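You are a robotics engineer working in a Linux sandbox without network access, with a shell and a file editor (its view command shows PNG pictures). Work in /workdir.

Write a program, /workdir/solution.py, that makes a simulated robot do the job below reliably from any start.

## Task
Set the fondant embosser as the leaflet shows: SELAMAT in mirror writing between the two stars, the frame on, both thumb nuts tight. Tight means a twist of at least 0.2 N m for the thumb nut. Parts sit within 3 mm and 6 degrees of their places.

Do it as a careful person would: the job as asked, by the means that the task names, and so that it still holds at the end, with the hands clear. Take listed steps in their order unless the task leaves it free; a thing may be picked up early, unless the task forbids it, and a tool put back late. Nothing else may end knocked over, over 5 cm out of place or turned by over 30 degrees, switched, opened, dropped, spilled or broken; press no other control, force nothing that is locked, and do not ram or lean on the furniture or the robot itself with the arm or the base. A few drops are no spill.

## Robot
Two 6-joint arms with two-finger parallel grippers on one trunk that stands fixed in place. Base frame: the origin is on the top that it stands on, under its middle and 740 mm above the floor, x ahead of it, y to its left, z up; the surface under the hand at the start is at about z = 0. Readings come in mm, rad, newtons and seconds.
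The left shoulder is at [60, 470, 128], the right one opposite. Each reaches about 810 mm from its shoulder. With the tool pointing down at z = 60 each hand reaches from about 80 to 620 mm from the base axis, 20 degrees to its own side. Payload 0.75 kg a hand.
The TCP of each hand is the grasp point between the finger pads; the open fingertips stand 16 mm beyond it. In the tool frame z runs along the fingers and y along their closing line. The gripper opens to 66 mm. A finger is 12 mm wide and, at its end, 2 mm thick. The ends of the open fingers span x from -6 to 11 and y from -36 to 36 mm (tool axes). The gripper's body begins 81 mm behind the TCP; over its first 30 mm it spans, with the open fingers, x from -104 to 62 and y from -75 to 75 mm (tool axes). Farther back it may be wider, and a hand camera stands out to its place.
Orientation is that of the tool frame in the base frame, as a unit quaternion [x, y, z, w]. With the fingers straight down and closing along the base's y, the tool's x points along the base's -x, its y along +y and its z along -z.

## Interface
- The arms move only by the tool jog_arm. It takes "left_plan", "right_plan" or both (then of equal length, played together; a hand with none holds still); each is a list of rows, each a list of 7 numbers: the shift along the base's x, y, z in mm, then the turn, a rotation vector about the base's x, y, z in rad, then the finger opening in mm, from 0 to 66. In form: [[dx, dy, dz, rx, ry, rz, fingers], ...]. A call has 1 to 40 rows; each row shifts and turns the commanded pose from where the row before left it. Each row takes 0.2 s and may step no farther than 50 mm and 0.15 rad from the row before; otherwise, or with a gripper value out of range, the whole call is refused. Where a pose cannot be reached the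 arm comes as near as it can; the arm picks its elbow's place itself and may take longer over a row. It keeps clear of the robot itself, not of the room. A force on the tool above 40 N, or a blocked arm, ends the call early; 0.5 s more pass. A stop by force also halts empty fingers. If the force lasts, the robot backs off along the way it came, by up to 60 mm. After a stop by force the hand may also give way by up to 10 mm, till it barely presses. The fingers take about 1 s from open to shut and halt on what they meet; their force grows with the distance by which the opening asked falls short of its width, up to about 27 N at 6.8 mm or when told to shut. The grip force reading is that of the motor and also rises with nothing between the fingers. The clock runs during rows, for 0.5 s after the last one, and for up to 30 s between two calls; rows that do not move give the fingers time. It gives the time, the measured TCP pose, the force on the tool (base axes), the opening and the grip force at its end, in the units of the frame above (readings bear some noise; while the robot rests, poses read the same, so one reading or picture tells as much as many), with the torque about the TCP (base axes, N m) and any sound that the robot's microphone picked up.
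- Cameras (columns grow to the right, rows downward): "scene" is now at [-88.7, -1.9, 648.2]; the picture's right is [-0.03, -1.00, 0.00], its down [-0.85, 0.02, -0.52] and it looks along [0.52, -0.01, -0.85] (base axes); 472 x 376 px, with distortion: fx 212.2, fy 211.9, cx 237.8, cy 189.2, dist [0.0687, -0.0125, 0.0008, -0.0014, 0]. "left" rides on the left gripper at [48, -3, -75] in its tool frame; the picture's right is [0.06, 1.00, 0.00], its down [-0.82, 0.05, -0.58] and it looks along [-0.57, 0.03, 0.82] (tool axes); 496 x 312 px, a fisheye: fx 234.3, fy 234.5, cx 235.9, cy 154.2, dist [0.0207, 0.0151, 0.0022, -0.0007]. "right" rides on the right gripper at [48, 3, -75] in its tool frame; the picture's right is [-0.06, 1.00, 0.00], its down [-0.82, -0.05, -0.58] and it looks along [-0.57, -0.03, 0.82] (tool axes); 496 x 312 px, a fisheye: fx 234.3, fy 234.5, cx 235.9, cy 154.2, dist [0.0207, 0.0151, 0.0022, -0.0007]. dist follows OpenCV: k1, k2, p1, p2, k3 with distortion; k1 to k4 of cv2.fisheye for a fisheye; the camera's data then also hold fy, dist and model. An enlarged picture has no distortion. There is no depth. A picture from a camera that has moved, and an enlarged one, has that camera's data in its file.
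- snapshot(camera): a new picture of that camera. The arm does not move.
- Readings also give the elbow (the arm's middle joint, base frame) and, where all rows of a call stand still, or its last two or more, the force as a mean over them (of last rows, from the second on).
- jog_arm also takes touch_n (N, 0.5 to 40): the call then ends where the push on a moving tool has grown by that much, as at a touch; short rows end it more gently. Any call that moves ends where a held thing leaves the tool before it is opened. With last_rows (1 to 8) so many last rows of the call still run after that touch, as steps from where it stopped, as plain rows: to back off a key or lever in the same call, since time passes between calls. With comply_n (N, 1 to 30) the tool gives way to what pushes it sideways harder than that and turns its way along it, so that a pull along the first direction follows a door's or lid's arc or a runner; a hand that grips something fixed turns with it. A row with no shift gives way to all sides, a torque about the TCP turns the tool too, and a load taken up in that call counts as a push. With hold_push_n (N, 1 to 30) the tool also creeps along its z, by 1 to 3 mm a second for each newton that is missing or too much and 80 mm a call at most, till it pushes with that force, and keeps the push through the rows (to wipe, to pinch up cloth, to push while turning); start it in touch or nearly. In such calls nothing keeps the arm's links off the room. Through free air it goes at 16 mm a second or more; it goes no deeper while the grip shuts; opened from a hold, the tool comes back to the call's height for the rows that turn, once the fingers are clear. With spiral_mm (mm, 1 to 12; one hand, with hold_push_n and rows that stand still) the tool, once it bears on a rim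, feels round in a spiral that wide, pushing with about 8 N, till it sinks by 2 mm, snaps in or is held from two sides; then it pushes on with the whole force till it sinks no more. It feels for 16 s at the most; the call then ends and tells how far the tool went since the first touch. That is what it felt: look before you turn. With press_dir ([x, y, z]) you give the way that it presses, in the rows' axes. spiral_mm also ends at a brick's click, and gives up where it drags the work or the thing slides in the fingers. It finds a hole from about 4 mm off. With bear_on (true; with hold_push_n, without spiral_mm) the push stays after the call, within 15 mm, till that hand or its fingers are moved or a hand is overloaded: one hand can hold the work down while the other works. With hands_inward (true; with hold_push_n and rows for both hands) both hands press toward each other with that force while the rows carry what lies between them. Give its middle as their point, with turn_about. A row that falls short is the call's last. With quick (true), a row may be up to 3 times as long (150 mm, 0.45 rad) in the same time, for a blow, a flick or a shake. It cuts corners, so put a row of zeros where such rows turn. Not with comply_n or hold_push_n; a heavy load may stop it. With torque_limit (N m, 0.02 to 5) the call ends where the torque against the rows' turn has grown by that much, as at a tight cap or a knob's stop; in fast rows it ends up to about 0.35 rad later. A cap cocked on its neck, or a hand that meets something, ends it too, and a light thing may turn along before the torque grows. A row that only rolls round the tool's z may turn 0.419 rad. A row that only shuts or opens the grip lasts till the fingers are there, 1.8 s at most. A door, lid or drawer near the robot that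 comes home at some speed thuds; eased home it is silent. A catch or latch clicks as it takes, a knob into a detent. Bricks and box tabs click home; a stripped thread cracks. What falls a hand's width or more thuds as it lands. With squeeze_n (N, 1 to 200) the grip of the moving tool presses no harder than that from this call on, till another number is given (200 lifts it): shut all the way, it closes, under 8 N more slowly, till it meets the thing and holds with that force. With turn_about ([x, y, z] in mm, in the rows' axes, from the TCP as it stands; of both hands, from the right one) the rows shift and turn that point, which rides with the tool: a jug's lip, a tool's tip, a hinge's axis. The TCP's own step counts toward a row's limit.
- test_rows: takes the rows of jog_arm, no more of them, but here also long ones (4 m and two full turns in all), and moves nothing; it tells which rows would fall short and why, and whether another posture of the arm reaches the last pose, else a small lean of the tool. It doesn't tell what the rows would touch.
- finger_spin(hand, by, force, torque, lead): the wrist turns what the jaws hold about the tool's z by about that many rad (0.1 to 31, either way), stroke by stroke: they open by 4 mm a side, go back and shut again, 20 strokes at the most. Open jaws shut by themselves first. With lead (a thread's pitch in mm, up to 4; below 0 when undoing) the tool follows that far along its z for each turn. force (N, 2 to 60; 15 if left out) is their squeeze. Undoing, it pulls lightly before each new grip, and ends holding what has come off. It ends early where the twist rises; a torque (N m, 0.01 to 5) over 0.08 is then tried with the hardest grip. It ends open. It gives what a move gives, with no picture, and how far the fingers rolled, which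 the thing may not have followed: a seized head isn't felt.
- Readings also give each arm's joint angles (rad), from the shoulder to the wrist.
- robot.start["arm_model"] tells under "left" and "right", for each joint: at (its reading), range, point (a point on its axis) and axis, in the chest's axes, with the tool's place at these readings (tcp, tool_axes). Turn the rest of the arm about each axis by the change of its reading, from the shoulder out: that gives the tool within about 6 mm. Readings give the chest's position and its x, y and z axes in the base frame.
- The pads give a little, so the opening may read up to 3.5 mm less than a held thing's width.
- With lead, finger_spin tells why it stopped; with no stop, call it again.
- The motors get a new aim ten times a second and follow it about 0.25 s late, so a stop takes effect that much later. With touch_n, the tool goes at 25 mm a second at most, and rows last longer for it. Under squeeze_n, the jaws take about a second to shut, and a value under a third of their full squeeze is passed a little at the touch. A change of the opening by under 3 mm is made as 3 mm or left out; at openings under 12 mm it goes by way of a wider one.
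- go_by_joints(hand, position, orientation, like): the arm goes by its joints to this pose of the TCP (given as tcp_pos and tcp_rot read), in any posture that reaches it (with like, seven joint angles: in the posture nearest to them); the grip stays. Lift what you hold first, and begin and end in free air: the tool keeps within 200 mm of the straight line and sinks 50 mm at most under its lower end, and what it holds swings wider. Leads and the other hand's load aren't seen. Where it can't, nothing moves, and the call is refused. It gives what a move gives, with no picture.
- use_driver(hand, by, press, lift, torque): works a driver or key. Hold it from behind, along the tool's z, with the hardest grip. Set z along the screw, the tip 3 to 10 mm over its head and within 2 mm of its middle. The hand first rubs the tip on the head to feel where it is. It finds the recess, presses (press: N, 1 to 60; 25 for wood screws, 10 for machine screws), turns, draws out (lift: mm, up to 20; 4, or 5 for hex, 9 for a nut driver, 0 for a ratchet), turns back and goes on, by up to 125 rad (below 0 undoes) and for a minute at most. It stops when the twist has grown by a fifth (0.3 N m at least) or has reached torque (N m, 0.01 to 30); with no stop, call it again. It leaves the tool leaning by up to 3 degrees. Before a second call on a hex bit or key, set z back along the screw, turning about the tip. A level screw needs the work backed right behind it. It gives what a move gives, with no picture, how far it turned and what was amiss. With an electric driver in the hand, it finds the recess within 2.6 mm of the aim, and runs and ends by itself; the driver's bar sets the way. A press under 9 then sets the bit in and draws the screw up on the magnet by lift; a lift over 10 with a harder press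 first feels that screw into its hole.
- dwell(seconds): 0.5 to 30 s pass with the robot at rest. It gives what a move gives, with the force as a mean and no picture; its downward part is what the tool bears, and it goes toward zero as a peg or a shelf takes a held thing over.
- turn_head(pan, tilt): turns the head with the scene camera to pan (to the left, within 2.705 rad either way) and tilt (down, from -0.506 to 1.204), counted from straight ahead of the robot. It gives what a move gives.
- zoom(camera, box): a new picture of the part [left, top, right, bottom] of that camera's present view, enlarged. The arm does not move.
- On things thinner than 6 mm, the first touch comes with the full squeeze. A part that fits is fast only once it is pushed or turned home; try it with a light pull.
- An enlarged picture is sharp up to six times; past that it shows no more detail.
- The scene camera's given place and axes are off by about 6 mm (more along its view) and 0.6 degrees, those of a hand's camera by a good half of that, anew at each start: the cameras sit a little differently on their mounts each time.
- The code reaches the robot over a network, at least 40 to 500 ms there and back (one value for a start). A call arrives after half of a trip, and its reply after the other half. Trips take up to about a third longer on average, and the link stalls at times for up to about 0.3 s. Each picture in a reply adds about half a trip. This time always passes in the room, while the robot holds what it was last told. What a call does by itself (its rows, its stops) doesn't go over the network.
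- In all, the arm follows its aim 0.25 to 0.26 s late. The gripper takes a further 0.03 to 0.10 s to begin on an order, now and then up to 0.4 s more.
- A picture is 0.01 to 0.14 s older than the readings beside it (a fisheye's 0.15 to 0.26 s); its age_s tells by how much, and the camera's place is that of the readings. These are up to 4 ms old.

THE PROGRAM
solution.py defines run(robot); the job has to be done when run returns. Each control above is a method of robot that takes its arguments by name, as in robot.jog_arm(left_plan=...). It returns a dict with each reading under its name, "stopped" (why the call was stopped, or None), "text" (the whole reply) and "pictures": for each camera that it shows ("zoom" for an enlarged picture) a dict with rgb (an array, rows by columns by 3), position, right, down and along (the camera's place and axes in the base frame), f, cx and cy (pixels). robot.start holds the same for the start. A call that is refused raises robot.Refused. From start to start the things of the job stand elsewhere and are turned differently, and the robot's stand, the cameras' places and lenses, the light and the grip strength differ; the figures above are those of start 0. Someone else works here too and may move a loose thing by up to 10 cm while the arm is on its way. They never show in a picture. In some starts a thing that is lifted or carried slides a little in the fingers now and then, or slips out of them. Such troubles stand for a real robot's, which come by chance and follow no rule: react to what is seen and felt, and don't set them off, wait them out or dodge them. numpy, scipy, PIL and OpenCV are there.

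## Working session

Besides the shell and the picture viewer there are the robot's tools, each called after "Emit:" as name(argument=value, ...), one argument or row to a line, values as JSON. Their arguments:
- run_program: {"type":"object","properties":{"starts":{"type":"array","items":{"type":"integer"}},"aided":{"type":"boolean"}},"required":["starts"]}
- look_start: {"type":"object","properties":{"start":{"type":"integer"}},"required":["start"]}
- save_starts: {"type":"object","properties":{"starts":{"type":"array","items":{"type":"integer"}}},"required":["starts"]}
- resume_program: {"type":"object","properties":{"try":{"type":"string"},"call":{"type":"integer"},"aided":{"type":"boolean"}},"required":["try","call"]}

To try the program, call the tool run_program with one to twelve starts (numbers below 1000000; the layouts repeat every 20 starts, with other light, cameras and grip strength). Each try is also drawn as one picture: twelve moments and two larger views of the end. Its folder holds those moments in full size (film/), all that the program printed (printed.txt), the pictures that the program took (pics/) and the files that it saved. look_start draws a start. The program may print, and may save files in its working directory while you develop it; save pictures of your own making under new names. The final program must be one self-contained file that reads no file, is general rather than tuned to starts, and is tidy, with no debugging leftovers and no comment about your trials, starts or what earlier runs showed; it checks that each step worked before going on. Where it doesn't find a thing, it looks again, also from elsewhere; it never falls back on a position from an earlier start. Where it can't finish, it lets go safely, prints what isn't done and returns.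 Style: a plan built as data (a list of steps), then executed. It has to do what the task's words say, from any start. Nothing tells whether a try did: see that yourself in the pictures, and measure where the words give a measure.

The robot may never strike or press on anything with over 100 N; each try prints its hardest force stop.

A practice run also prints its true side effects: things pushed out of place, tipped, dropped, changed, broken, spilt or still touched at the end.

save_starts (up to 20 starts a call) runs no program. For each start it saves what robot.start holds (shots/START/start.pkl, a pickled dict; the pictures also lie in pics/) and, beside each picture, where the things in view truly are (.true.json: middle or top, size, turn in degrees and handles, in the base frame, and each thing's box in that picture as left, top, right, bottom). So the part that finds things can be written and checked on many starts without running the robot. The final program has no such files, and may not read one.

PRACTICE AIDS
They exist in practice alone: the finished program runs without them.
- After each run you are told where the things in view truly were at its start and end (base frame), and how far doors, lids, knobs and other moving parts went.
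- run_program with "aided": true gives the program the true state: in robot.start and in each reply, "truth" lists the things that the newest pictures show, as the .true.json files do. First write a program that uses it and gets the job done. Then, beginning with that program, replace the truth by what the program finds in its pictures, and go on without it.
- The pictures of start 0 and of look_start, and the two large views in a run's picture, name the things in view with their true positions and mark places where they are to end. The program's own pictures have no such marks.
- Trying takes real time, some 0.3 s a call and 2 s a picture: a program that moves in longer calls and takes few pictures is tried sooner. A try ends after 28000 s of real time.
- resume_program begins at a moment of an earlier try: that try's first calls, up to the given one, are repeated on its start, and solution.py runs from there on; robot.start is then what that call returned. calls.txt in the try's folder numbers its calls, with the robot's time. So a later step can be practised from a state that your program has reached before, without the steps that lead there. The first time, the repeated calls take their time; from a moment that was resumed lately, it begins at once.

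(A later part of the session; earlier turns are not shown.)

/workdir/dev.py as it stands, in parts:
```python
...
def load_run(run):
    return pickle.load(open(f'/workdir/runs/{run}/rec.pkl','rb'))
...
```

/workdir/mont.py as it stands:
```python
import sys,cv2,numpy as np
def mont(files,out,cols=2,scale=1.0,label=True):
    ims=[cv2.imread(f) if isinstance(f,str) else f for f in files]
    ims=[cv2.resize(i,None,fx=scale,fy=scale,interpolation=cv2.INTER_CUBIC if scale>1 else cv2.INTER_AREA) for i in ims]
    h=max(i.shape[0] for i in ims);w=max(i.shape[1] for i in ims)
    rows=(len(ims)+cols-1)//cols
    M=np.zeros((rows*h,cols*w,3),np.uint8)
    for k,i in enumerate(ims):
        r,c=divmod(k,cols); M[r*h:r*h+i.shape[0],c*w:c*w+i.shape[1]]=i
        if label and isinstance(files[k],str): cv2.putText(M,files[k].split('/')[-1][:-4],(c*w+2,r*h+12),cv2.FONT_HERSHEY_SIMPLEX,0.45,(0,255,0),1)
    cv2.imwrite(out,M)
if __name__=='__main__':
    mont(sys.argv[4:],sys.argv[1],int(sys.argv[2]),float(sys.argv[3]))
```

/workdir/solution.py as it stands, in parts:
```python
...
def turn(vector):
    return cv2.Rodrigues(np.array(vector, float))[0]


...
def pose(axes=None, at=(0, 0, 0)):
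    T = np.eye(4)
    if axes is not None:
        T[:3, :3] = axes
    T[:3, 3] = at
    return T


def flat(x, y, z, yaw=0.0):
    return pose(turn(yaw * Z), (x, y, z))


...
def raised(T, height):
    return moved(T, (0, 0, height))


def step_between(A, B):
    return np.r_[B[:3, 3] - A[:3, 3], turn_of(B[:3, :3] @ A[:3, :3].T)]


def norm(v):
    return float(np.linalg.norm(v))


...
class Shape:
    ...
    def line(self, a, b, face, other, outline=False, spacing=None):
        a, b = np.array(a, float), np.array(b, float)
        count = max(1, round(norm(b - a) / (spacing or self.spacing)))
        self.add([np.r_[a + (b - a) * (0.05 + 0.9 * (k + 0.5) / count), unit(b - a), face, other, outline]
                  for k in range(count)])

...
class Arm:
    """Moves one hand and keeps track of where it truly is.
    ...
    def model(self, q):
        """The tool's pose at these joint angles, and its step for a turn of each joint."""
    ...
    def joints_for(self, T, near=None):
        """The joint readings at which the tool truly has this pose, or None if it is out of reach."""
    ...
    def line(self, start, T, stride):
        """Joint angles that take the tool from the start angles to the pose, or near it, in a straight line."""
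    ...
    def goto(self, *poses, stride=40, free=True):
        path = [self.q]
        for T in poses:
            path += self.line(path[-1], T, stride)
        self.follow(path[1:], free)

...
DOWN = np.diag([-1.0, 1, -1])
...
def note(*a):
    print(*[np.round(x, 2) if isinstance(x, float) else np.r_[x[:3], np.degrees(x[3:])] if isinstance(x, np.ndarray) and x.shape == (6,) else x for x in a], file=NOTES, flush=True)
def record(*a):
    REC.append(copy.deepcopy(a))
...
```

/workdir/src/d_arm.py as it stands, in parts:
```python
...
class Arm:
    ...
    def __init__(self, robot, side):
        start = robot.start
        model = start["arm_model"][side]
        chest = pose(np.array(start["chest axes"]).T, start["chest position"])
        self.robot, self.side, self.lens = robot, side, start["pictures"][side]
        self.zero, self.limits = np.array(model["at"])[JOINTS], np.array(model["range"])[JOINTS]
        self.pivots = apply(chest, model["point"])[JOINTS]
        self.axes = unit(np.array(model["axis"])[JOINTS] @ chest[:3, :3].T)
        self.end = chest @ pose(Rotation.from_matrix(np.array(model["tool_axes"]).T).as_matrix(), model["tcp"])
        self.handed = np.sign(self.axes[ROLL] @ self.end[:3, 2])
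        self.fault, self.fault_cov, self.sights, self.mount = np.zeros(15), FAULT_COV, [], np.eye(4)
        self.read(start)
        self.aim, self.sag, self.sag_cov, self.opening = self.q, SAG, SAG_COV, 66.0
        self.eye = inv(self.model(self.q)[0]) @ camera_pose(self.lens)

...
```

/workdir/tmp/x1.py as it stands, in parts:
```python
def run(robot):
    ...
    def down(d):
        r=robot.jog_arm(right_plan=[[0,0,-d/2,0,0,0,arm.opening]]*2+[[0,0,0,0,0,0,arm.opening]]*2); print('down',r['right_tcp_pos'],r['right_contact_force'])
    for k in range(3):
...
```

```bash
cd /workdir; cat src/z_debug.py tmp/common.py tmp/s4.py; sed -n 150,223p src/b_shapes.py; grep -n "^def \|^class " src/a_geom.py src/b_shapes.py
```

```text
import pickle, time
np.set_printoptions(precision=2, suppress=True, linewidth=170)
REC, NOTES = [], open("notes.txt", "w")
def note(*a):
    print(*[np.round(x, 2) if isinstance(x, float) else np.r_[x[:3], np.degrees(x[3:])] if isinstance(x, np.ndarray) and x.shape == (6,) else x for x in a], file=NOTES, flush=True)
def record(*a):
    REC.append(copy.deepcopy(a))
def dump():
    pickle.dump(REC, open("rec.pkl", "wb"))
class Spy:
    def __init__(s, r): s.r = r; s.start = r.start; s.Refused = r.Refused; s.n = 0; s.pics = 0; s.truth = s.first_truth = r.start.get("truth"); s.time = 0
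    def patch(s):
        s.start = dict(s.start); s.start["pictures"] = dict(s.start.get("pictures") or {})
        for c in ("left", "right", "scene"):
            if c not in s.start["pictures"]: s.start["pictures"][c] = s.snapshot(camera=c)["pictures"][c]
        if STATIC: s.first_truth = STATIC
    def __getattr__(s, name):
        def call(**kw):
            r = getattr(s.r, name)(**kw); s.n += 1; s.time = r.get("time", s.time)
            if r.get("pictures"): s.pics += 1
            if r.get("truth"): s.truth = r["truth"]
            if r.get("stopped"): note("STOPPED", s.n, name, r["stopped"])
            if name not in ("jog_arm", "zoom"): note("CALL", s.n, name, kw, r["text"][:600].split("time")[0])
            record("call", s.n, name, kw, {k: v for k, v in r.items() if k != "pictures"})
            return r
        return call
_fit = View.fit
def _spied(self, shape, expected, cov, tries=4):
    f = _fit(self, shape, expected, cov, tries)
    name = next((k for k, v in SHAPES.items() if v is shape), "other")
    record("fit", SPY[0].n, name, self.camera, cv2.imencode(".png", self.covered)[1], expected, cov, tuple(f), self.blocks)
    return f
View.fit = _spied
SPY = []
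MAXCALLS = 900
_run = run
def run(robot):
    SPY.append(Spy(robot)); t = time.process_time(); SPY[0].patch()
    try:
        _run(SPY[0])
    finally:
        dump(); print("calls", SPY[0].n, "pictures", SPY[0].pics, "cpu", round(time.process_time() - t))
import sys; sys.path.insert(0,'/workdir')
from dev import *
import dev
def note(*a): print(*[np.round(x, 2) if isinstance(x, float) else np.r_[x[:3], np.degrees(x[3:])] if isinstance(x, np.ndarray) and x.shape == (6,) else x for x in a])
dev.note=note; dev.record=lambda *a:None
RUNS=['029_start2','030_start2']+['031_start%d'%s for s in (23,25,26,27,30,37)]
def pano(run):
    d=pickle.load(open(f'/workdir/runs/{run}/pano.pkl','rb')); p=d['pano']
    k=1300/p['f']; p={**p,'rgb':cv2.resize(p['rgb'],None,fx=k,fy=k),'f':1300,'cx':(p['cx']+.5)*k-.5,'cy':(p['cy']+.5)*k-.5}
    return View(p,camera_pose(p)),d
def kind_of(n): return {'star tile':'*','clamp frame':'frame','thumb nut':'nut'}.get(n,n[7].upper() if n.startswith('letter') else None)
def compare(w,truth,bedtruth):
    off=w.bed[:2,3]-bedtruth['centre'][:2]; out=[]
    for t in truth:
        k=kind_of(t['name'])
        if not k: continue
        mid=lambda x: apply(x.pose,np.mean(x.shape.bounds,0))-np.r_[off,0]
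        x=min(w.things,key=lambda x:norm(mid(x)-t['centre']))
        e=mid(x)-t['centre']; dy=np.degrees(wrap(yaw_of(x.pose)-np.radians(t['yaw']+90)))
        if k in('S','*','frame'): dy=(dy+90)%180-90
        if k=='nut' or t['tilt']>60: dy=0
        dt=np.degrees(tilt_of(x.pose))-t['tilt']
        bad=x.kind!=k or norm(e)>4 or abs(dy)>4 or abs(dt)>5
        if bad: out.append(f"{k}->{x.kind} e={e} dyaw={dy:.0f} tilt={t['tilt']}{dt:+.0f}")
    print('  COMPARE',len(w.things),'things;',out)
from common import *
run=sys.argv[1]; ns=list(map(int,sys.argv[2:]))
R=load_run(run); ims=[]
for n in ns:
    F=[e for e in R if e[0]=='fit' and e[1]==n]
    v=view_of(run,F[-1]); k=1.5
    im=cv2.resize(v.rgb[...,::-1],None,fx=k,fy=k,interpolation=cv2.INTER_CUBIC)
    for e,col in zip(F,[(0,255,0),(0,0,255),(255,0,0)]):
        if e[2] in SHAPES:
            for u in view_of(run,e).edges_of(SHAPES[e[2]],e[7][0])[0]: cv2.circle(im,(int(round(((u[0]+.5)*k-.5)*16)),int(round(((u[1]+.5)*k-.5)*16))),20,col,-1,cv2.LINE_AA,4)
    cv2.putText(im,str(n)+' '+' '.join('%s %.2f'%(e[2],e[7][1]) for e in F),(5,20),0,0.6,(255,255,0),2); ims.append(cv2.resize(im,(744,744)))
while len(ims)%2: ims.append(0*ims[0])
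cv2.imwrite('a.png',np.vstack([np.hstack(ims[k:k+2]) for k in range(0,len(ims),2)]))
        bed.boxes += [box + at for box in tile.boxes]
    return bed


def board_shape():
    board = Shape(12.0)
    board.bounds = board.block(150, 420, 0, BOARD_TOP, True)
    board.boxes = [board.bounds]
    return board


def leaflet_shape():
    """The sheet's lower part; the origin is in the middle of its lower edge."""
    sheet = Shape(6.0)
    sheet.bounds = ((0, -212, -4), (1, 212, 285))
    for a, b in (((0, -210, 0), (0, 210, 0)), ((0, -210, 0), (0, -210, 90)), ((0, 210, 0), (0, 210, 90))):
        sheet.line(a, b, -X, -X)
    return sheet


def frame_shape():
    frame = Shape(4.0)
    frame.bounds = frame.block(26, 155, 0, FRAME_TOP)
    window = ((-14, -109.5, 0), (14, 109.5, 0))
    frame.rect(window, FRAME_TOP, 1, -1)
    frame.rect(window, 0, 0, -1)
    for y in (-STUD_Y, STUD_Y):
        frame.ring(y, FRAME_TOP, 3.6, 1, -1, 12)
    spans = [(-26, -14, -155, 155), (14, 26, -155, 155), (-26, 26, -155, -109.5), (-26, 26, 109.5, 155)]
    frame.boxes = [((x0, y0, 0), (x1, y1, FRAME_TOP)) for x0, x1, y0, y1 in spans]
    return frame


def clamped_bed_shape():
    bed, frame = set_bed_shape(), frame_shape()
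    bed.edges = np.vstack([bed.edges, frame.edges + np.r_[FRAME_LEVEL * Z, np.zeros(11)]])
    bed.boxes += [box + FRAME_LEVEL * Z for box in frame.boxes]
    return bed


def nut_shape():
    nut = Shape(2.5)
    nut.bounds = ((-13.5, -13.5, 0), (13.5, 13.5, NUT_TOP))
    nut.ring(0, NUT_TOP, 13.1, 1, 1, 48)
    nut.ring(0, NUT_TOP, 3.15, 1, -1, 24)
    nut.ring(0, 8, 13.1, -1, 1, 48)
    nut.barrel(0, 8, NUT_TOP, 13.3)
    nut.ring(0, 0, 6.5, -1, 1, 24)
    nut.ring(0, 0, 3.15, -1, -1, 24)
    nut.solids = [nut.edges[::3, :3]]
    nut.boxes = [((-x, -y, 8), (x, y, NUT_TOP)) for x, y in ((9.2, 9.2), (12, 5), (5, 12))]
    return nut


def fingertip_shape(opening):
    """The fingertips' outline as the hand's camera sees it, in the tool's axes."""
    tips = Shape(0.6)
    for s in (-1, 1):
        line = [(x, s * (opening / 2 + y), z) for x, y, z in
                ((10.8, 5.0, 5.5), (8.74, 0.07, 16.17), (-1.55, 0, 15.82), (-7.5, 1.65, -0.8))]
        for a, b in zip(line, line[1:]):
            tips.line(a, b, -Z, -Z)
    return tips


def finger_points(opening, depths=(0, 5, 10, 16, 24, 34, 48, 64, 80, 97)):
    """For each finger, points on its edges at these distances from its tip, in the tool's axes."""
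    return [np.array([(x, s * (opening / 2 + y), 16 - d) for d in depths for y in (0, 2 + 0.36 * d)
                      for x in np.linspace(-1.6 - 0.36 * d, 8.8 + 0.2 * d, 3)]) for s in (-1, 1)]


TILES = {glyph: TileShape(glyph) for glyph in [*GLYPHS, "?"]}
SHAPES = {**TILES, "frame": frame_shape(), "nut": nut_shape(), "board": board_shape(), "leaflet": leaflet_shape(),
          "bed": bed_shape(), "set bed": set_bed_shape(), "clamped bed": clamped_bed_shape()}
src/a_geom.py:19:def turn(vector):
src/a_geom.py:23:def turn_of(matrix):
src/a_geom.py:27:def pose(axes=None, at=(0, 0, 0)):
src/a_geom.py:35:def flat(x, y, z, yaw=0.0):
src/a_geom.py:39:def inv(T):
src/a_geom.py:43:def apply(T, points):
src/a_geom.py:47:def moved(T, step):
src/a_geom.py:53:def raised(T, height):
src/a_geom.py:57:def step_between(A, B):
src/a_geom.py:61:def norm(v):
src/a_geom.py:65:def unit(v):
src/a_geom.py:69:def wrap(angle):
src/a_geom.py:73:def yaw_of(T):
src/a_geom.py:77:def tilt_of(T):
src/a_geom.py:81:def corners(box):
src/a_geom.py:85:def spread(shift, rise, tilt, yaw):
src/a_geom.py:90:def carried(cov, lever):
src/a_geom.py:97:def box_gap(points, box):
src/a_geom.py:103:def ray_hits_box(eye, points, box, margin=0.2):
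src/b_shapes.py:25:class Shape:
src/b_shapes.py:85:class TileShape(Shape):
src/b_shapes.py:120:def bed_shape():
src/b_shapes.py:143:def set_bed_shape():
src/b_shapes.py:154:def board_shape():
src/b_shapes.py:161:def leaflet_shape():
src/b_shapes.py:170:def frame_shape():
src/b_shapes.py:183:def clamped_bed_shape():
src/b_shapes.py:190:def nut_shape():
src/b_shapes.py:204:def fingertip_shape(opening):
src/b_shapes.py:215:def finger_points(opening, depths=(0, 5, 10, 16, 24, 34, 48, 64, 80, 97)):
```

```bash
cd /workdir; grep -n "STEP\|TROUBLE\|STOPPED\|^leg\|width" runs/032_start6/notes.txt | cut -c1-220 | head -90; cat runs/032_start6/printed.txt | head -30
```

```text
1:STEP free_hands both hands 0 0
2:STEP survey the parts 2 7.6
30:STEP calibrate left 14 8.8
36:STEP calibrate right 24 58.5
42:STEP seat the * in pocket 1 35 90.4
43:leg * left True [240.36 147.7   14.33] tilt 0.65 [316.01  56.28  26.  ] lean 0.0 26
49:  width 24.9
63:STEP seat the T in pocket 2 59 132.4
64:leg ? right False [ 161.36 -323.14   11.46] tilt 91.61 [ 230.   -130.     17.52] lean 65.0 26
70:  width 0.0
71:TROUBLE the fingers missed the part
72:STEP free_hands both hands 76 171.2
73:STEP survey the parts 78 180.8
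98:STEP seat the T in pocket 2 89 180.8
99:leg ? right False [ 161.32 -323.06   11.6 ] tilt 91.67 [ 230.   -130.     17.52] lean 65.0 26
107:STEP seat the T in pocket 2 109 246.3
108:leg ? left False [177.63 165.63  20.04] tilt 1.03 [230.   0.  14.] lean 0.0 26
110:TROUBLE the part is not where it was
111:STEP free_hands both hands 111 274.0
112:STEP survey the parts 112 278.8
137:STEP seat the T in pocket 2 123 278.8
138:leg ? right False [ 161.37 -323.13   11.46] tilt 91.6 [ 230.   -130.     17.52] lean 65.0 26
146:STEP seat the T in pocket 2 143 347.4
147:leg ? left False [177.93 175.38  21.51] tilt 45.61 [ 230. -130.   14.] lean 25.0 20
149:TROUBLE the part is not where it was
150:STEP free_hands both hands 146 371.1
151:STEP survey the parts 147 377.2
176:STEP seat the T in pocket 2 158 377.2
177:leg ? right False [ 161.41 -323.16   11.37] tilt 91.59 [ 230.   -130.     17.52] lean 65.0 26
185:STEP seat the T in pocket 2 179 443.0
186:leg ? left False [178.   164.68  20.1 ] tilt 1.36 [230.   0.  14.] lean 0.0 26
188:TROUBLE the part is not where it was
189:STEP free_hands both hands 181 469.8
190:STEP survey the parts 182 474.5
215:STEP seat the T in pocket 2 193 474.5
216:leg ? right False [ 161.42 -323.21   11.29] tilt 91.54 [ 230.   -130.     17.52] lean 65.0 26
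220:STEP seat the T in pocket 2 202 509.7
221:TROUBLE no hand can bring the part
222:STEP free_hands both hands 202 509.7
223:STEP survey the parts 203 516.1
248:STEP seat the T in pocket 2 214 516.1
249:leg ? right False [ 161.46 -323.23   11.25] tilt 91.7 [ 230.   -130.     17.52] lean 65.0 26
251:TROUBLE the part is not where it was
252:STEP free_hands both hands 217 546.3
253:STEP survey the parts 218 550.9
278:STEP seat the T in pocket 2 229 550.9
279:leg ? right False [ 161.44 -323.21   11.28] tilt 91.58 [ 230.   -130.     17.52] lean 65.0 26
283:STEP seat the T in pocket 2 236 604.8
284:leg ? right False [ 160.98 -322.06   10.99] tilt 87.27 [ 230.   -130.     17.52] lean 65.0 26
288:STOPPED 246 jog_arm stopped in row 25 (right hand): the force on the tool passed its limit at 48 N (the readings are from after the stop); the commanded pose is now the measured one
289:TROUBLE the right arm stopped: stopped in row 25 (right hand): the force on the tool passed its limit at 48 N (the readings are from after the stop); the commanded pose is now the measured one
290:STEP free_hands both hands 246 649.1
291:STOPPED 247 jog_arm stopped in row 2 (right hand): the force on the tool passed its limit at 59 N (the readings are from after the stop); the commanded pose is now the measured one
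292:TROUBLE the right arm stopped: stopped in row 2 (right hand): the force on the tool passed its limit at 59 N (the readings are from after the stop); the commanded pose is now the measured one
293:STEP free_hands both hands 247 650.1
294:STOPPED 248 jog_arm stopped in row 2 (right hand): the force on the tool passed its limit at 54 N (the readings are from after the stop); the commanded pose is now the measured one
295:TROUBLE the right arm stopped: stopped in row 2 (right hand): the force on the tool passed its limit at 54 N (the readings are from after the stop); the commanded pose is now the measured one
296:STEP free_hands both hands 248 651.2
297:STOPPED 249 jog_arm stopped in row 3 (right hand): the force on the tool passed its limit at 47 N (the readings are from after the stop); the commanded pose is now the measured one
298:TROUBLE the right arm stopped: stopped in row 3 (right hand): the force on the tool passed its limit at 47 N (the readings are from after the stop); the commanded pose is now the measured one
299:STEP free_hands both hands 249 652.5
300:STOPPED 250 jog_arm stopped in row 3 (right hand): the force on the tool passed its limit at 42 N (the readings are from after the stop); the commanded pose is now the measured one
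301:TROUBLE the right arm stopped: stopped in row 3 (right hand): the force on the tool passed its limit at 42 N (the readings are from after the stop); the commanded pose is now the measured one
302:STEP free_hands both hands 250 653.8
303:STEP survey the parts 251 661.5
328:STEP free_hands both hands 262 661.5
seat the T in pocket 2: the fingers missed the part
seat the T in pocket 2: the part is not where it was
seat the T in pocket 2: the part is not where it was
seat the T in pocket 2: the part is not where it was
seat the T in pocket 2: no hand can bring the part
seat the T in pocket 2: the part is not where it was
seat the T in pocket 2: the right arm stopped: stopped in row 25 (right hand): the force on the tool passed its limit at 48 N (the readings are from after the stop); the commanded pose is now the measured one
free_hands both hands: the right arm stopped: stopped in row 2 (right hand): the force on the tool passed its limit at 59 N (the readings are from after the stop); the commanded pose is now the measured one
free_hands both hands: the right arm stopped: stopped in row 2 (right hand): the force on the tool passed its limit at 54 N (the readings are from after the stop); the commanded pose is now the measured one
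free_hands both hands: the right arm stopped: stopped in row 3 (right hand): the force on the tool passed its limit at 47 N (the readings are from after the stop); the commanded pose is now the measured one
free_hands both hands: the right arm stopped: stopped in row 3 (right hand): the force on the tool passed its limit at 42 N (the readings are from after the stop); the commanded pose is now the measured one
Not done: seat the T in pocket 2; seat the A in pocket 3; seat the M in pocket 4; seat the A in pocket 5; seat the L in pocket 6; seat the E in pocket 7; seat the S in pocket 8; seat the * in pocket 9; survey the row of tiles; seat the frame; seat the left thumb nut; tighten the left thumb nut; seat the right thumb nut; tighten the right thumb nut; survey the finished embosser
calls 262 pictures 141 cpu 301
```

View /workdir/runs/032_start6/film.png

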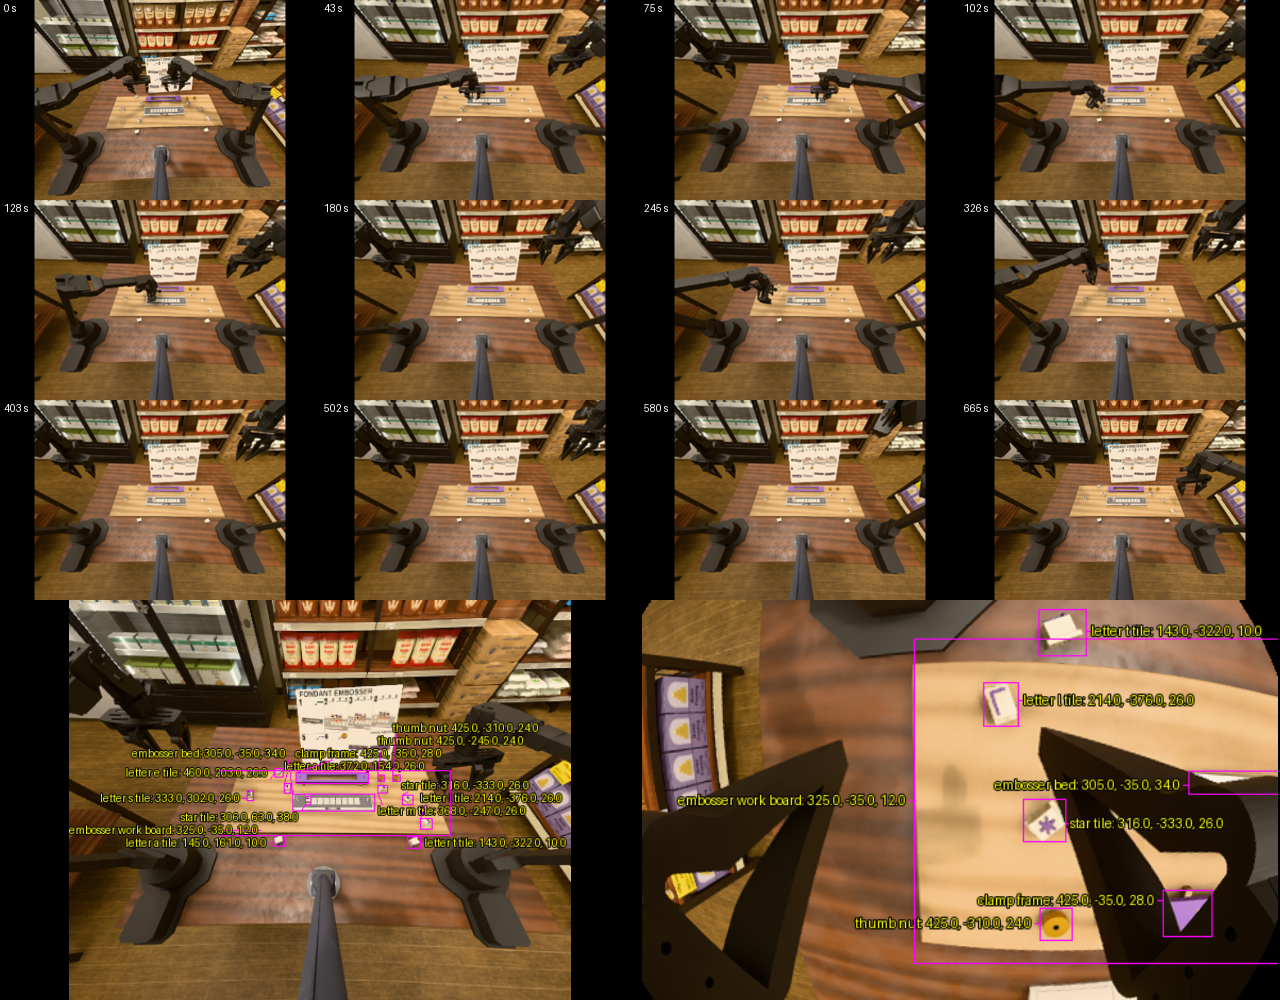

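```bash
cd /workdir; sed -n '2,30p;63,71p;98,110p' runs/032_start6/notes.txt | cut -c1-230; cat dev.py | head -40; python3 - <<'E'
import json
for t in json.load(open([f for f in __import__('glob').glob('shots/6/pics/*scene*.true.json')][0])) if 1 else []:
    print(t if isinstance(t,str) else {k:t[k] for k in t if k in('name','centre','middle','yaw','turn','tilt','size')})
E
```

```text
STEP survey the parts 2 7.6
CALL 3 turn_head {'pan': 0.0, 'tilt': 1.0} 
CALL 4 snapshot {'camera': 'scene'} taken
board 0.76 [334.05 -42.26   1.2   -0.35  -0.63  -0.45]
bed 0.81 [314.91 -42.11  13.77   0.02  -0.06  -0.48]
frame 0.84 [433.96 -42.99  25.28   0.18  -0.31  -0.28]
  peak nut 0.56 [[ 434. -320.   26.]]
  found nut 1.33 ('nut', 0, 0.74, 593, 0)
  peak nut 0.58 [[ 434. -254.   26.]]
  found nut 1.36 ('nut', 0, 0.77, 594, 0)
  peak ? 0.86 [[ 382. -258.   26.]]
  found M 1.59 ('M', 1, 0.68, 911, 43)
  peak ? 0.75 [[146. 152.  26.]]
  found A 1.68 ('?', 3, 0.49, 397, 0) ('A', 92, 0.68, 1058, 45)
  peak ? 0.74 [[482. 200.  26.]]
  found E 1.38 ('E', 1, 0.69, 696, 87)
  peak ? 0.72 [[390. 150.  26.]]
  found A 1.39 ('A', 2, 0.72, 672, 95)
  peak ? 0.71 [[ 328. -344.   26.]]
  found * 1.54 ('*', 1, 0.7, 838, 129)
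  peak ? 0.68 [[244. 150.  26.]]
  found * 1.36 ('*', 1, 0.69, 666, 132)
  peak ? 0.67 [[ 236. -368.   26.]]
  found L 1.62 ('L', 1, 0.71, 907, 102)
  peak ? 0.67 [[ 142. -322.   26.]]
  found ? 1.62 ('?', 5, 0.56, 446, 1) ('?', 92, 0.73, 945, 17) ('?', 92, 0.74, 947, 10)
  peak ? 0.63 [[352. 300.  26.]]
  found S 1.31 ('S', 1, 0.7, 607, 65) ('?', 180, 0.58, 454, 1) ('S', 5, 0.67, 710, 82)
STEP calibrate left 14 8.8
STEP seat the T in pocket 2 59 132.4
leg ? right False [ 161.36 -323.14   11.46] tilt 91.61 [ 230.   -130.     17.52] lean 65.0 26
  see ? 64 0.83 [ 1.52 -0.55 -0.41 -0.98  2.52 -1.2 ]
  read E False
  see ? 66 0.75 [-0.14  0.32 -0.17  0.36 -0.38  0.08]
  settle 2 11.94 [  2.41   0.84 -45.69  -1.01   2.01  -0.92]
  settle 3 23.64 [  1.41  -5.18 -62.4   -1.28   3.18  -1.48]
  width 0.0
TROUBLE the fingers missed the part
STEP seat the T in pocket 2 89 180.8
leg ? right False [ 161.32 -323.06   11.6 ] tilt 91.67 [ 230.   -130.     17.52] lean 65.0 26
  see ? 92 0.0 [0. 0. 0. 0. 0. 0.]
  peak ? 0.2 [[278. -66.  26.]]
  found ? 0.46 ('?', 2, 0.37, -36, 9) ('?', 90, 0.4, 19, 5) ('?', 82, 0.56, 18, 2)
  peak ? 0.2 [[280. -18.  26.]]
  found ? 0.38 ('?', 0, 0.3, 53, 13) ('?', 90, 0.41, 12, 0) ('?', 44, 0.43, 75, 0)
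  peak ? 0.43 [[180. 174.  26.]]
  found ? 0.85 ('?', 1, 0.43, 417, 19) ('?', 92, 0.4, 495, 2) ('?', 52, 0.5, 462, 15)
STEP seat the T in pocket 2 109 246.3
leg ? left False [177.63 165.63  20.04] tilt 1.03 [230.   0.  14.] lean 0.0 26
  see ? 111 0.48 [ 6.54 -5.93  3.95  1.4   2.03  1.06]
TROUBLE the part is not where it was
import glob,pickle,json,time,sys
for f in sorted(glob.glob('/workdir/src/[a-y]_*.py')): exec(compile(open(f).read(),f,'exec'))
from mont import mont
np.set_printoptions(precision=2,suppress=True,linewidth=170)
def draw(v,shape,T,im=None,col=(0,255,0)):
    im=v.rgb[...,::-1].copy() if im is None else im
    for u in v.edges_of(shape,T)[0]: cv2.circle(im,(int(round(u[0]*16)),int(round(u[1]*16))),12,col,-1,cv2.LINE_AA,4)
    return im
import os
def load_run(run):
    return pickle.load(open(f'/workdir/runs/{run}/rec.pkl','rb'))
@functools.cache
def _pics(run):
    ns=[e[1] for e in load_run(run) if e[0]=='call' and e[2]=='zoom']
    fs=sorted(glob.glob(f'/workdir/runs/{run}/pics/*_zoom.png'),key=lambda f:int(os.path.basename(f).split('_')[0]))
    return dict(zip(ns,fs))
def pic_of(run,n):
    f=_pics(run)[n]; p=json.load(open(f[:-4]+'.json')); p['rgb']=cv2.imread(f)[...,::-1].copy(); return p
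def view_of(run,e):
    """e: a 'fit' entry"""
    p=pic_of(run,e[1]); v=View(p,e[3]); v.covered=cv2.imdecode(e[4],0); v.blocks=e[8]; return v
def big(v,items,box=None,k=3):
    im=cv2.resize(v.rgb[...,::-1],None,fx=k,fy=k,interpolation=cv2.INTER_CUBIC)
    for (shape,T,col) in items:
        for u in v.edges_of(shape,T)[0]: cv2.circle(im,(int(round(((u[0]+.5)*k-.5)*16)),int(round(((u[1]+.5)*k-.5)*16))),18,col,-1,cv2.LINE_AA,4)
    return im if box is None else im[box[1]*k:box[3]*k,box[0]*k:box[2]*k]
time_s
things
```

```bash
cd /workdir/tmp; cat > t1.py <<'E'
from common import *
R=load_run('032_start6')
for e in R:
    if e[0]=='call' and (62<=e[1]<=72 or 243<=e[1]<=247) and e[2]=='jog_arm':
        r=e[4]; print(e[1],len(e[3]['right_plan']),r['right_tcp_pos'],np.round(r['right_joint angles'],2),r['text'].split('time:')[0][:400].replace('\n',' | '))
for e in R:
    if e[0]=='call' and e[4].get('truth'):
        for t in e[4]['truth']:
            if 'letter t' in t['name'] or 'letter a' in t['name']: print(t)
        break
st=pickle.load(open('/workdir/shots/6/start.pkl','rb'))
print(st['arm_model']['right']); print(st.keys())
E
python3 t1.py
```

```text
62 40 [140.0, -335.7, 85.5] [ 1.43 -0.79  0.    2.74 -0.36  1.04 -1.82] 
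63 5 [119.2, -340.0, 84.1] [ 1.64 -0.8   0.    2.74 -0.39  1.13 -1.61] 
65 5 [119.7, -339.9, 82.0] [ 1.64 -0.8   0.    2.75 -0.39  1.11 -1.61] 
67 5 [119.7, -339.9, 81.8] [ 1.64 -0.8   0.    2.75 -0.39  1.11 -1.61] 
68 5 [120.0, -340.6, 81.0] [ 1.64 -0.8   0.    2.75 -0.39  1.11 -1.61] 
69 5 [120.0, -340.7, 81.0] [ 1.64 -0.8   0.    2.75 -0.39  1.11 -1.61] 
70 12 [122.1, -335.0, 76.5] [ 1.65 -0.76  0.    2.76 -0.43  1.07 -1.57] 
71 5 [122.2, -335.0, 76.3] [ 1.65 -0.76  0.    2.76 -0.43  1.07 -1.57] 
72 5 [122.2, -335.9, 75.6] [ 1.65 -0.76  0.    2.76 -0.43  1.07 -1.57] 
244 40 [161.3, -377.0, 309.1] [ 1.14 -0.48  0.    1.84 -0.34  2.19  0.55] 
245 14 [161.6, -375.7, 308.2] [ 1.14 -0.47  0.    1.84 -0.33  2.19  0.55] 
246 40 [164.4, -345.3, 91.7] [ 0.23  0.44  0.    2.28  0.54  1.9  -1.86] 
247 35 [167.7, -348.1, 97.9] [ 0.22  0.45  0.    2.27  0.54  1.94 -1.84] 
{'name': 'letter t tile', 'centre': [143.0, -322.0, 10.0], 'size': [20.0, 34.0, 24.0], 'yaw': -145.0, 'tilt': 90, 'foot_top_z': [0.0, 20.0]}
{'name': 'letter a tile', 'centre': [372.0, 154.0, 26.0], 'size': [20.0, 34.0, 24.0], 'yaw': 105.0, 'tilt': 0, 'foot_top_z': [14.0, 39.0]}
{'name': 'letter a tile', 'centre': [145.0, 161.0, 10.0], 'size': [20.0, 34.0, 24.0], 'yaw': 52.0, 'tilt': 90, 'foot_top_z': [0.0, 20.0]}
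{'at': [0.92258, 0.3913, 0.0, 1.03323, 0.00314, 1.73364, 0.92188], 'range': [[-3.05433, 3.05433], [-1.81514, 1.22173], [0.0, 0.0], [0.03491, 3.10669], [-3.05433, 3.05433], [-1.8326, 2.19911], [-3.05433, 3.05433]], 'point': [[60.0, -470.0, -48.0], [60.0, -470.0, 0.0], [60.0, -470.0, 0.0], [162.3, -334.9, 254.6], [281.8, -177.2, 283.8], [341.5, -98.3, 298.4], [340.2, -99.5, 193.6]], 'axis': [[0.0, 0.0, 1.0], [-0.7972, 0.6038, 0.0], [0.0, 0.0, 0.0], [-0.7972, 0.6038, 0.0], [0.5973, 0.7886, 0.1457], [-0.7974, 0.6034, 0.0031], [-0.0125, -0.0114, -0.9999]], 'slides': [False, False, False, False, False, False, False], 'tcp': [339.1, -100.6, 98.6], 'tool_axes': [[-0.9999, -0.0003, 0.0118], [-0.0005, 0.9999, -0.0114], [-0.0117, -0.0114, -0.9999]]}
dict_keys(['stopped', 'text', 'time', 'left_tcp_pos', 'left_tcp_rot', 'left_contact_force', 'left_wrist_torque', 'left_gripper_width', 'left_finger_force', 'left_joint angles', 'left_elbow', 'right_tcp_pos', 'right_tcp_rot', 'right_contact_force', 'right_wrist_torque', 'right_gripper_width', 'right_finger_force', 'right_joint angles', 'right_elbow', 'chest position', 'chest axes', 'head pan, tilt', 'pictures', 'arm_model'])
```

```bash
cd /workdir; cat build.py; cat > tmp/job_reach.py <<'E'
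def run(robot):
    arm = Arm(robot, "right")
    arm.goto(flat(250, -300, 150) @ pose(DOWN))
    base = arm.pivots[0]
    az = np.radians(60)
    out = np.array([np.cos(az), np.sin(az), 0]); side = np.cross(Z, out)
    res = []
    first = 0
    for r in (130, 150, 170, 200, 230):
      for tilt in (-40, -25, -12, 0, 25):
        for yaw in (0, 90, 180, 270):
            T = pose(turn(-np.radians(tilt) * side) @ turn((az + np.radians(yaw)) * Z) @ DOWN, (base[0] + r * out[0], base[1] + r * out[1], 12))
            T = pose(turn(-np.radians(-tilt) * side) @ turn((az + np.radians(yaw)) * Z) @ DOWN, T[:3, 3]) if 0 else T
            q = arm.joints_for(T)
            if q is None:
                note(r, tilt, yaw, "no ik"); continue
            path = arm.line(arm.q, raised(T, 80), 120) + [q]
            rows, last = [], arm.model(arm.aim)[0]
            for P in (arm.model(p)[0] for p in path):
                rows.append([*step_between(last, P).tolist(), 40]); last = P
            try:
                rep = robot.test_rows(right_plan=rows)
            except robot.Refused as e:
                note("refused", e); continue
            if first < 1: print({k: v for k, v in rep.items() if k != "pictures"}); first += 1
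            note(r, tilt, yaw, "wrist r %.0f" % norm((T[:3, 3] - 200 * T[:3, 2] - base)[:2]), list(np.round(q, 2)), len(rows), rep["text"][:400])
            record("reach", r, tilt, yaw, T, q, rep["text"])
E
python3 build.py dev tmp/job_reach.py; tail -5 solution.py
```

```text
import glob,sys
# python3 build.py dev|final [extra files replacing the job]
mode=sys.argv[1]; extra=sys.argv[2:]
parts=[f for f in sorted(glob.glob('/workdir/src/[a-y]_*.py'))]+extra
if mode=='dev': parts.append('/workdir/src/z_debug.py')
s='\n\n\n'.join(open(f).read().strip('\n') for f in parts)+'\n'
import os,json
if mode=='dev': s+='STATIC = %r\n'%(json.load(open('/workdir/shots/%s/pics/000_scene.true.json'%os.environ['S']))['things'][-3:] if 'S' in os.environ else None)
if mode=='final': s=''.join(l for l in s.splitlines(True) if not l.rstrip().endswith('# DBG'))
open('/workdir/solution.py','w').write(s); compile(s,'solution.py','exec'); print(len(s.splitlines()),'lines')
1786 lines
    try:
        _run(SPY[0])
    finally:
        dump(); print("calls", SPY[0].n, "pictures", SPY[0].pics, "cpu", round(time.process_time() - t))
STATIC = None
```

Emit:
run_program(
  starts=[6],
  aided=true,
)

```text
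start 6: the program ran to its end; ended at 18 s after 73 calls; force stops 0; side effects: none; picture: runs/033_start6/film.png
truly, at the start (base frame, mm): star tile middle [230.0, 154.0, 26.0], turned 67.0 degrees; letter t tile middle [143.0, -322.0, 10.0], turned -145.0 degrees; letter a tile middle [372.0, 154.0, 26.0], turned 105.0 degrees; letter m tile middle [368.0, -247.0, 26.0], turned -173.0 degrees; letter a tile middle [145.0, 161.0, 10.0], turned 52.0 degrees; letter l tile middle [228.0, -359.0, 26.0], turned -70.0 degrees; letter e tile middle [460.0, 203.0, 26.0], turned -29.0 degrees; letter s tile middle [333.0, 302.0, 26.0], turned -75.0 degrees; star tile middle [316.0, -333.0, 26.0], turned -138.0 degrees; clamp frame middle [425.0, -35.0, 28.0], turned -90.0 degrees; thumb nut middle [425.0, -245.0, 24.0], turned 180.0 degrees; thumb nut middle [425.0, -310.0, 24.0], turned 180.0 degrees; embosser bed middle [305.0, -35.0, 34.0], turned -90.0 degrees; embosser work board middle [325.0, -35.0, 12.0], turned -90.0 degrees; fondant embosser leaflet middle [628.0, -102.0, 133.0], turned -86.0 degrees
truly, at the end (base frame, mm): star tile middle [230.0, 154.0, 26.0], turned 67.0 degrees; letter t tile middle [143.0, -322.0, 10.0], turned -145.0 degrees; letter a tile middle [372.0, 154.0, 26.0], turned 105.0 degrees; letter m tile middle [368.0, -247.0, 26.0], turned -173.0 degrees; letter a tile middle [145.0, 161.0, 10.0], turned 52.0 degrees; letter l tile middle [228.0, -359.0, 26.0], turned -70.0 degrees; letter e tile middle [460.0, 203.0, 26.0], turned -29.0 degrees; letter s tile middle [333.0, 302.0, 26.0], turned -75.0 degrees; star tile middle [316.0, -333.0, 26.0], turned -138.0 degrees; clamp frame middle [425.0, -35.0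, 28.0], turned -90.0 degrees; thumb nut middle [425.0, -245.0, 24.0], turned 180.0 degrees; thumb nut middle [425.0, -310.0, 24.0], turned 180.0 degrees; embosser bed middle [305.0, -35.0, 34.0], turned -90.0 degrees; embosser work board middle [325.0, -35.0, 12.0], turned -90.0 degrees; fondant embosser leaflet middle [628.0, -102.0, 133.0], turned -86.0 degrees
topped': None, 'text': "right hand would fall short: row 8 (row 8: the arm would meet the robot's body; short by 70.0 mm and 0.0 rad; another posture of the arm reaches the last pose)", 'right hand would fall short': "row 8 (row 8: the arm would meet the robot's body; short by 70.0 mm and 0.0 rad; another posture of the arm reaches the last pose)", 'truth': [{'name': 'star tile', 'centre': [230.0, 154.0, 26.0], 'size': [20.0, 34.0, 24.0], 'yaw': 67.0, 'tilt': 0, 'foot_top_z': [14.0, 39.0]}, {'name': 'letter t tile', 'centre': [143.0, -322.0, 10.0], 'size': [20.0, 34.0, 24.0], 'yaw': -145.0, 'tilt': 90, 'foot_top_z': [0.0, 20.0]}, {'name': 'letter a tile', 'centre': [372.0, 154.0, 26.0], 'size': [20.0, 34.0, 24.0], 'yaw': 105.0, 'tilt': 0, 'foot_top_z': [14.0, 39.0]}, {'name': 'letter m tile', 'centre': [368.0, -247.0, 26.0], 'size': [20.0, 34.0, 24.0], 'yaw': -173.0, 'tilt': 0, 'foot_top_z': [14.0, 39.0]}, {'name': 'letter a tile', 'centre': [145.0, 161.0, 10.0], 'size': [20.0, 34.0, 24.0], 'yaw': 52.0, 'tilt': 90, 'foot_top_z': [0.0, 20.0]}, {'name': 'letter l tile', 'centre': [228.0, -359.0, 26.0], 'size': [20.0, 34.0, 24.0], 'yaw': -70.0, 'tilt': 0, 'foot_top_z': [14.0, 39.0]}, {'name': 'letter e tile', 'centre': [460.0, 203.0, 26.0], 'size': [20.0, 34.0, 24.0], 'yaw': -29.0, 'tilt': 0, 'foot_top_z': [14.0, 39.0]}, {'name': 'letter s tile', 'centre': [333.0, 302.0, 26.0], 'size': [20.0, 34.0, 24.0], 'yaw': -75.0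, 'tilt': 0, 'foot_top_z': [14.0, 39.0]}, {'name': 'star tile', 'centre': [316.0, -333.0, 26.0], 'size': [20.0, 34.0, 24.0], 'yaw': -138.0, 'tilt': 0, 'foot_top_z': [14.0, 39.0]}, {'name': 'clamp frame', 'centre': [425.0, -35.0, 28.0], 'size': [310.0, 52.0, 8.0], 'yaw': -90.0, 'tilt': 0, 'foot_top_z': [24.0, 32.0]}, {'name': 'thumb nut', 'centre': [425.0, -245.0, 24.0], 'size': [27.0, 27.0, 20.0], 'yaw': 180.0, 'tilt': 0, 'foot_top_z': [14.0, 34.0]}, {'name': 'thumb nut', 'centre': [425.0, -310.0, 24.0], 'size': [27.0, 27.0, 20.0], 'yaw': 180.0, 'tilt': 0, 'foot_top_z': [14.0, 34.0]}, {'name': 'embosser bed', 'centre': [305.0, -35.0, 34.0], 'size': [320.0, 80.0, 41.0], 'yaw': -90.0, 'tilt': 0, 'foot_top_z': [14.0, 55.0]}, {'name': 'embosser work board', 'centre': [325.0, -35.0, 12.0], 'size': [840.0, 300.0, 24.0], 'yaw': -90.0, 'tilt': 0, 'foot_top_z': [0.0, 24.0]}, {'name': 'fondant embosser leaflet', 'centre': [628.0, -102.0, 133.0], 'size': [420.0, 193.0, 265.0], 'yaw': -86.0, 'tilt': 0, 'foot_top_z': [0.0, 265.0]}]}
calls 73 pictures 0 cpu 1
```

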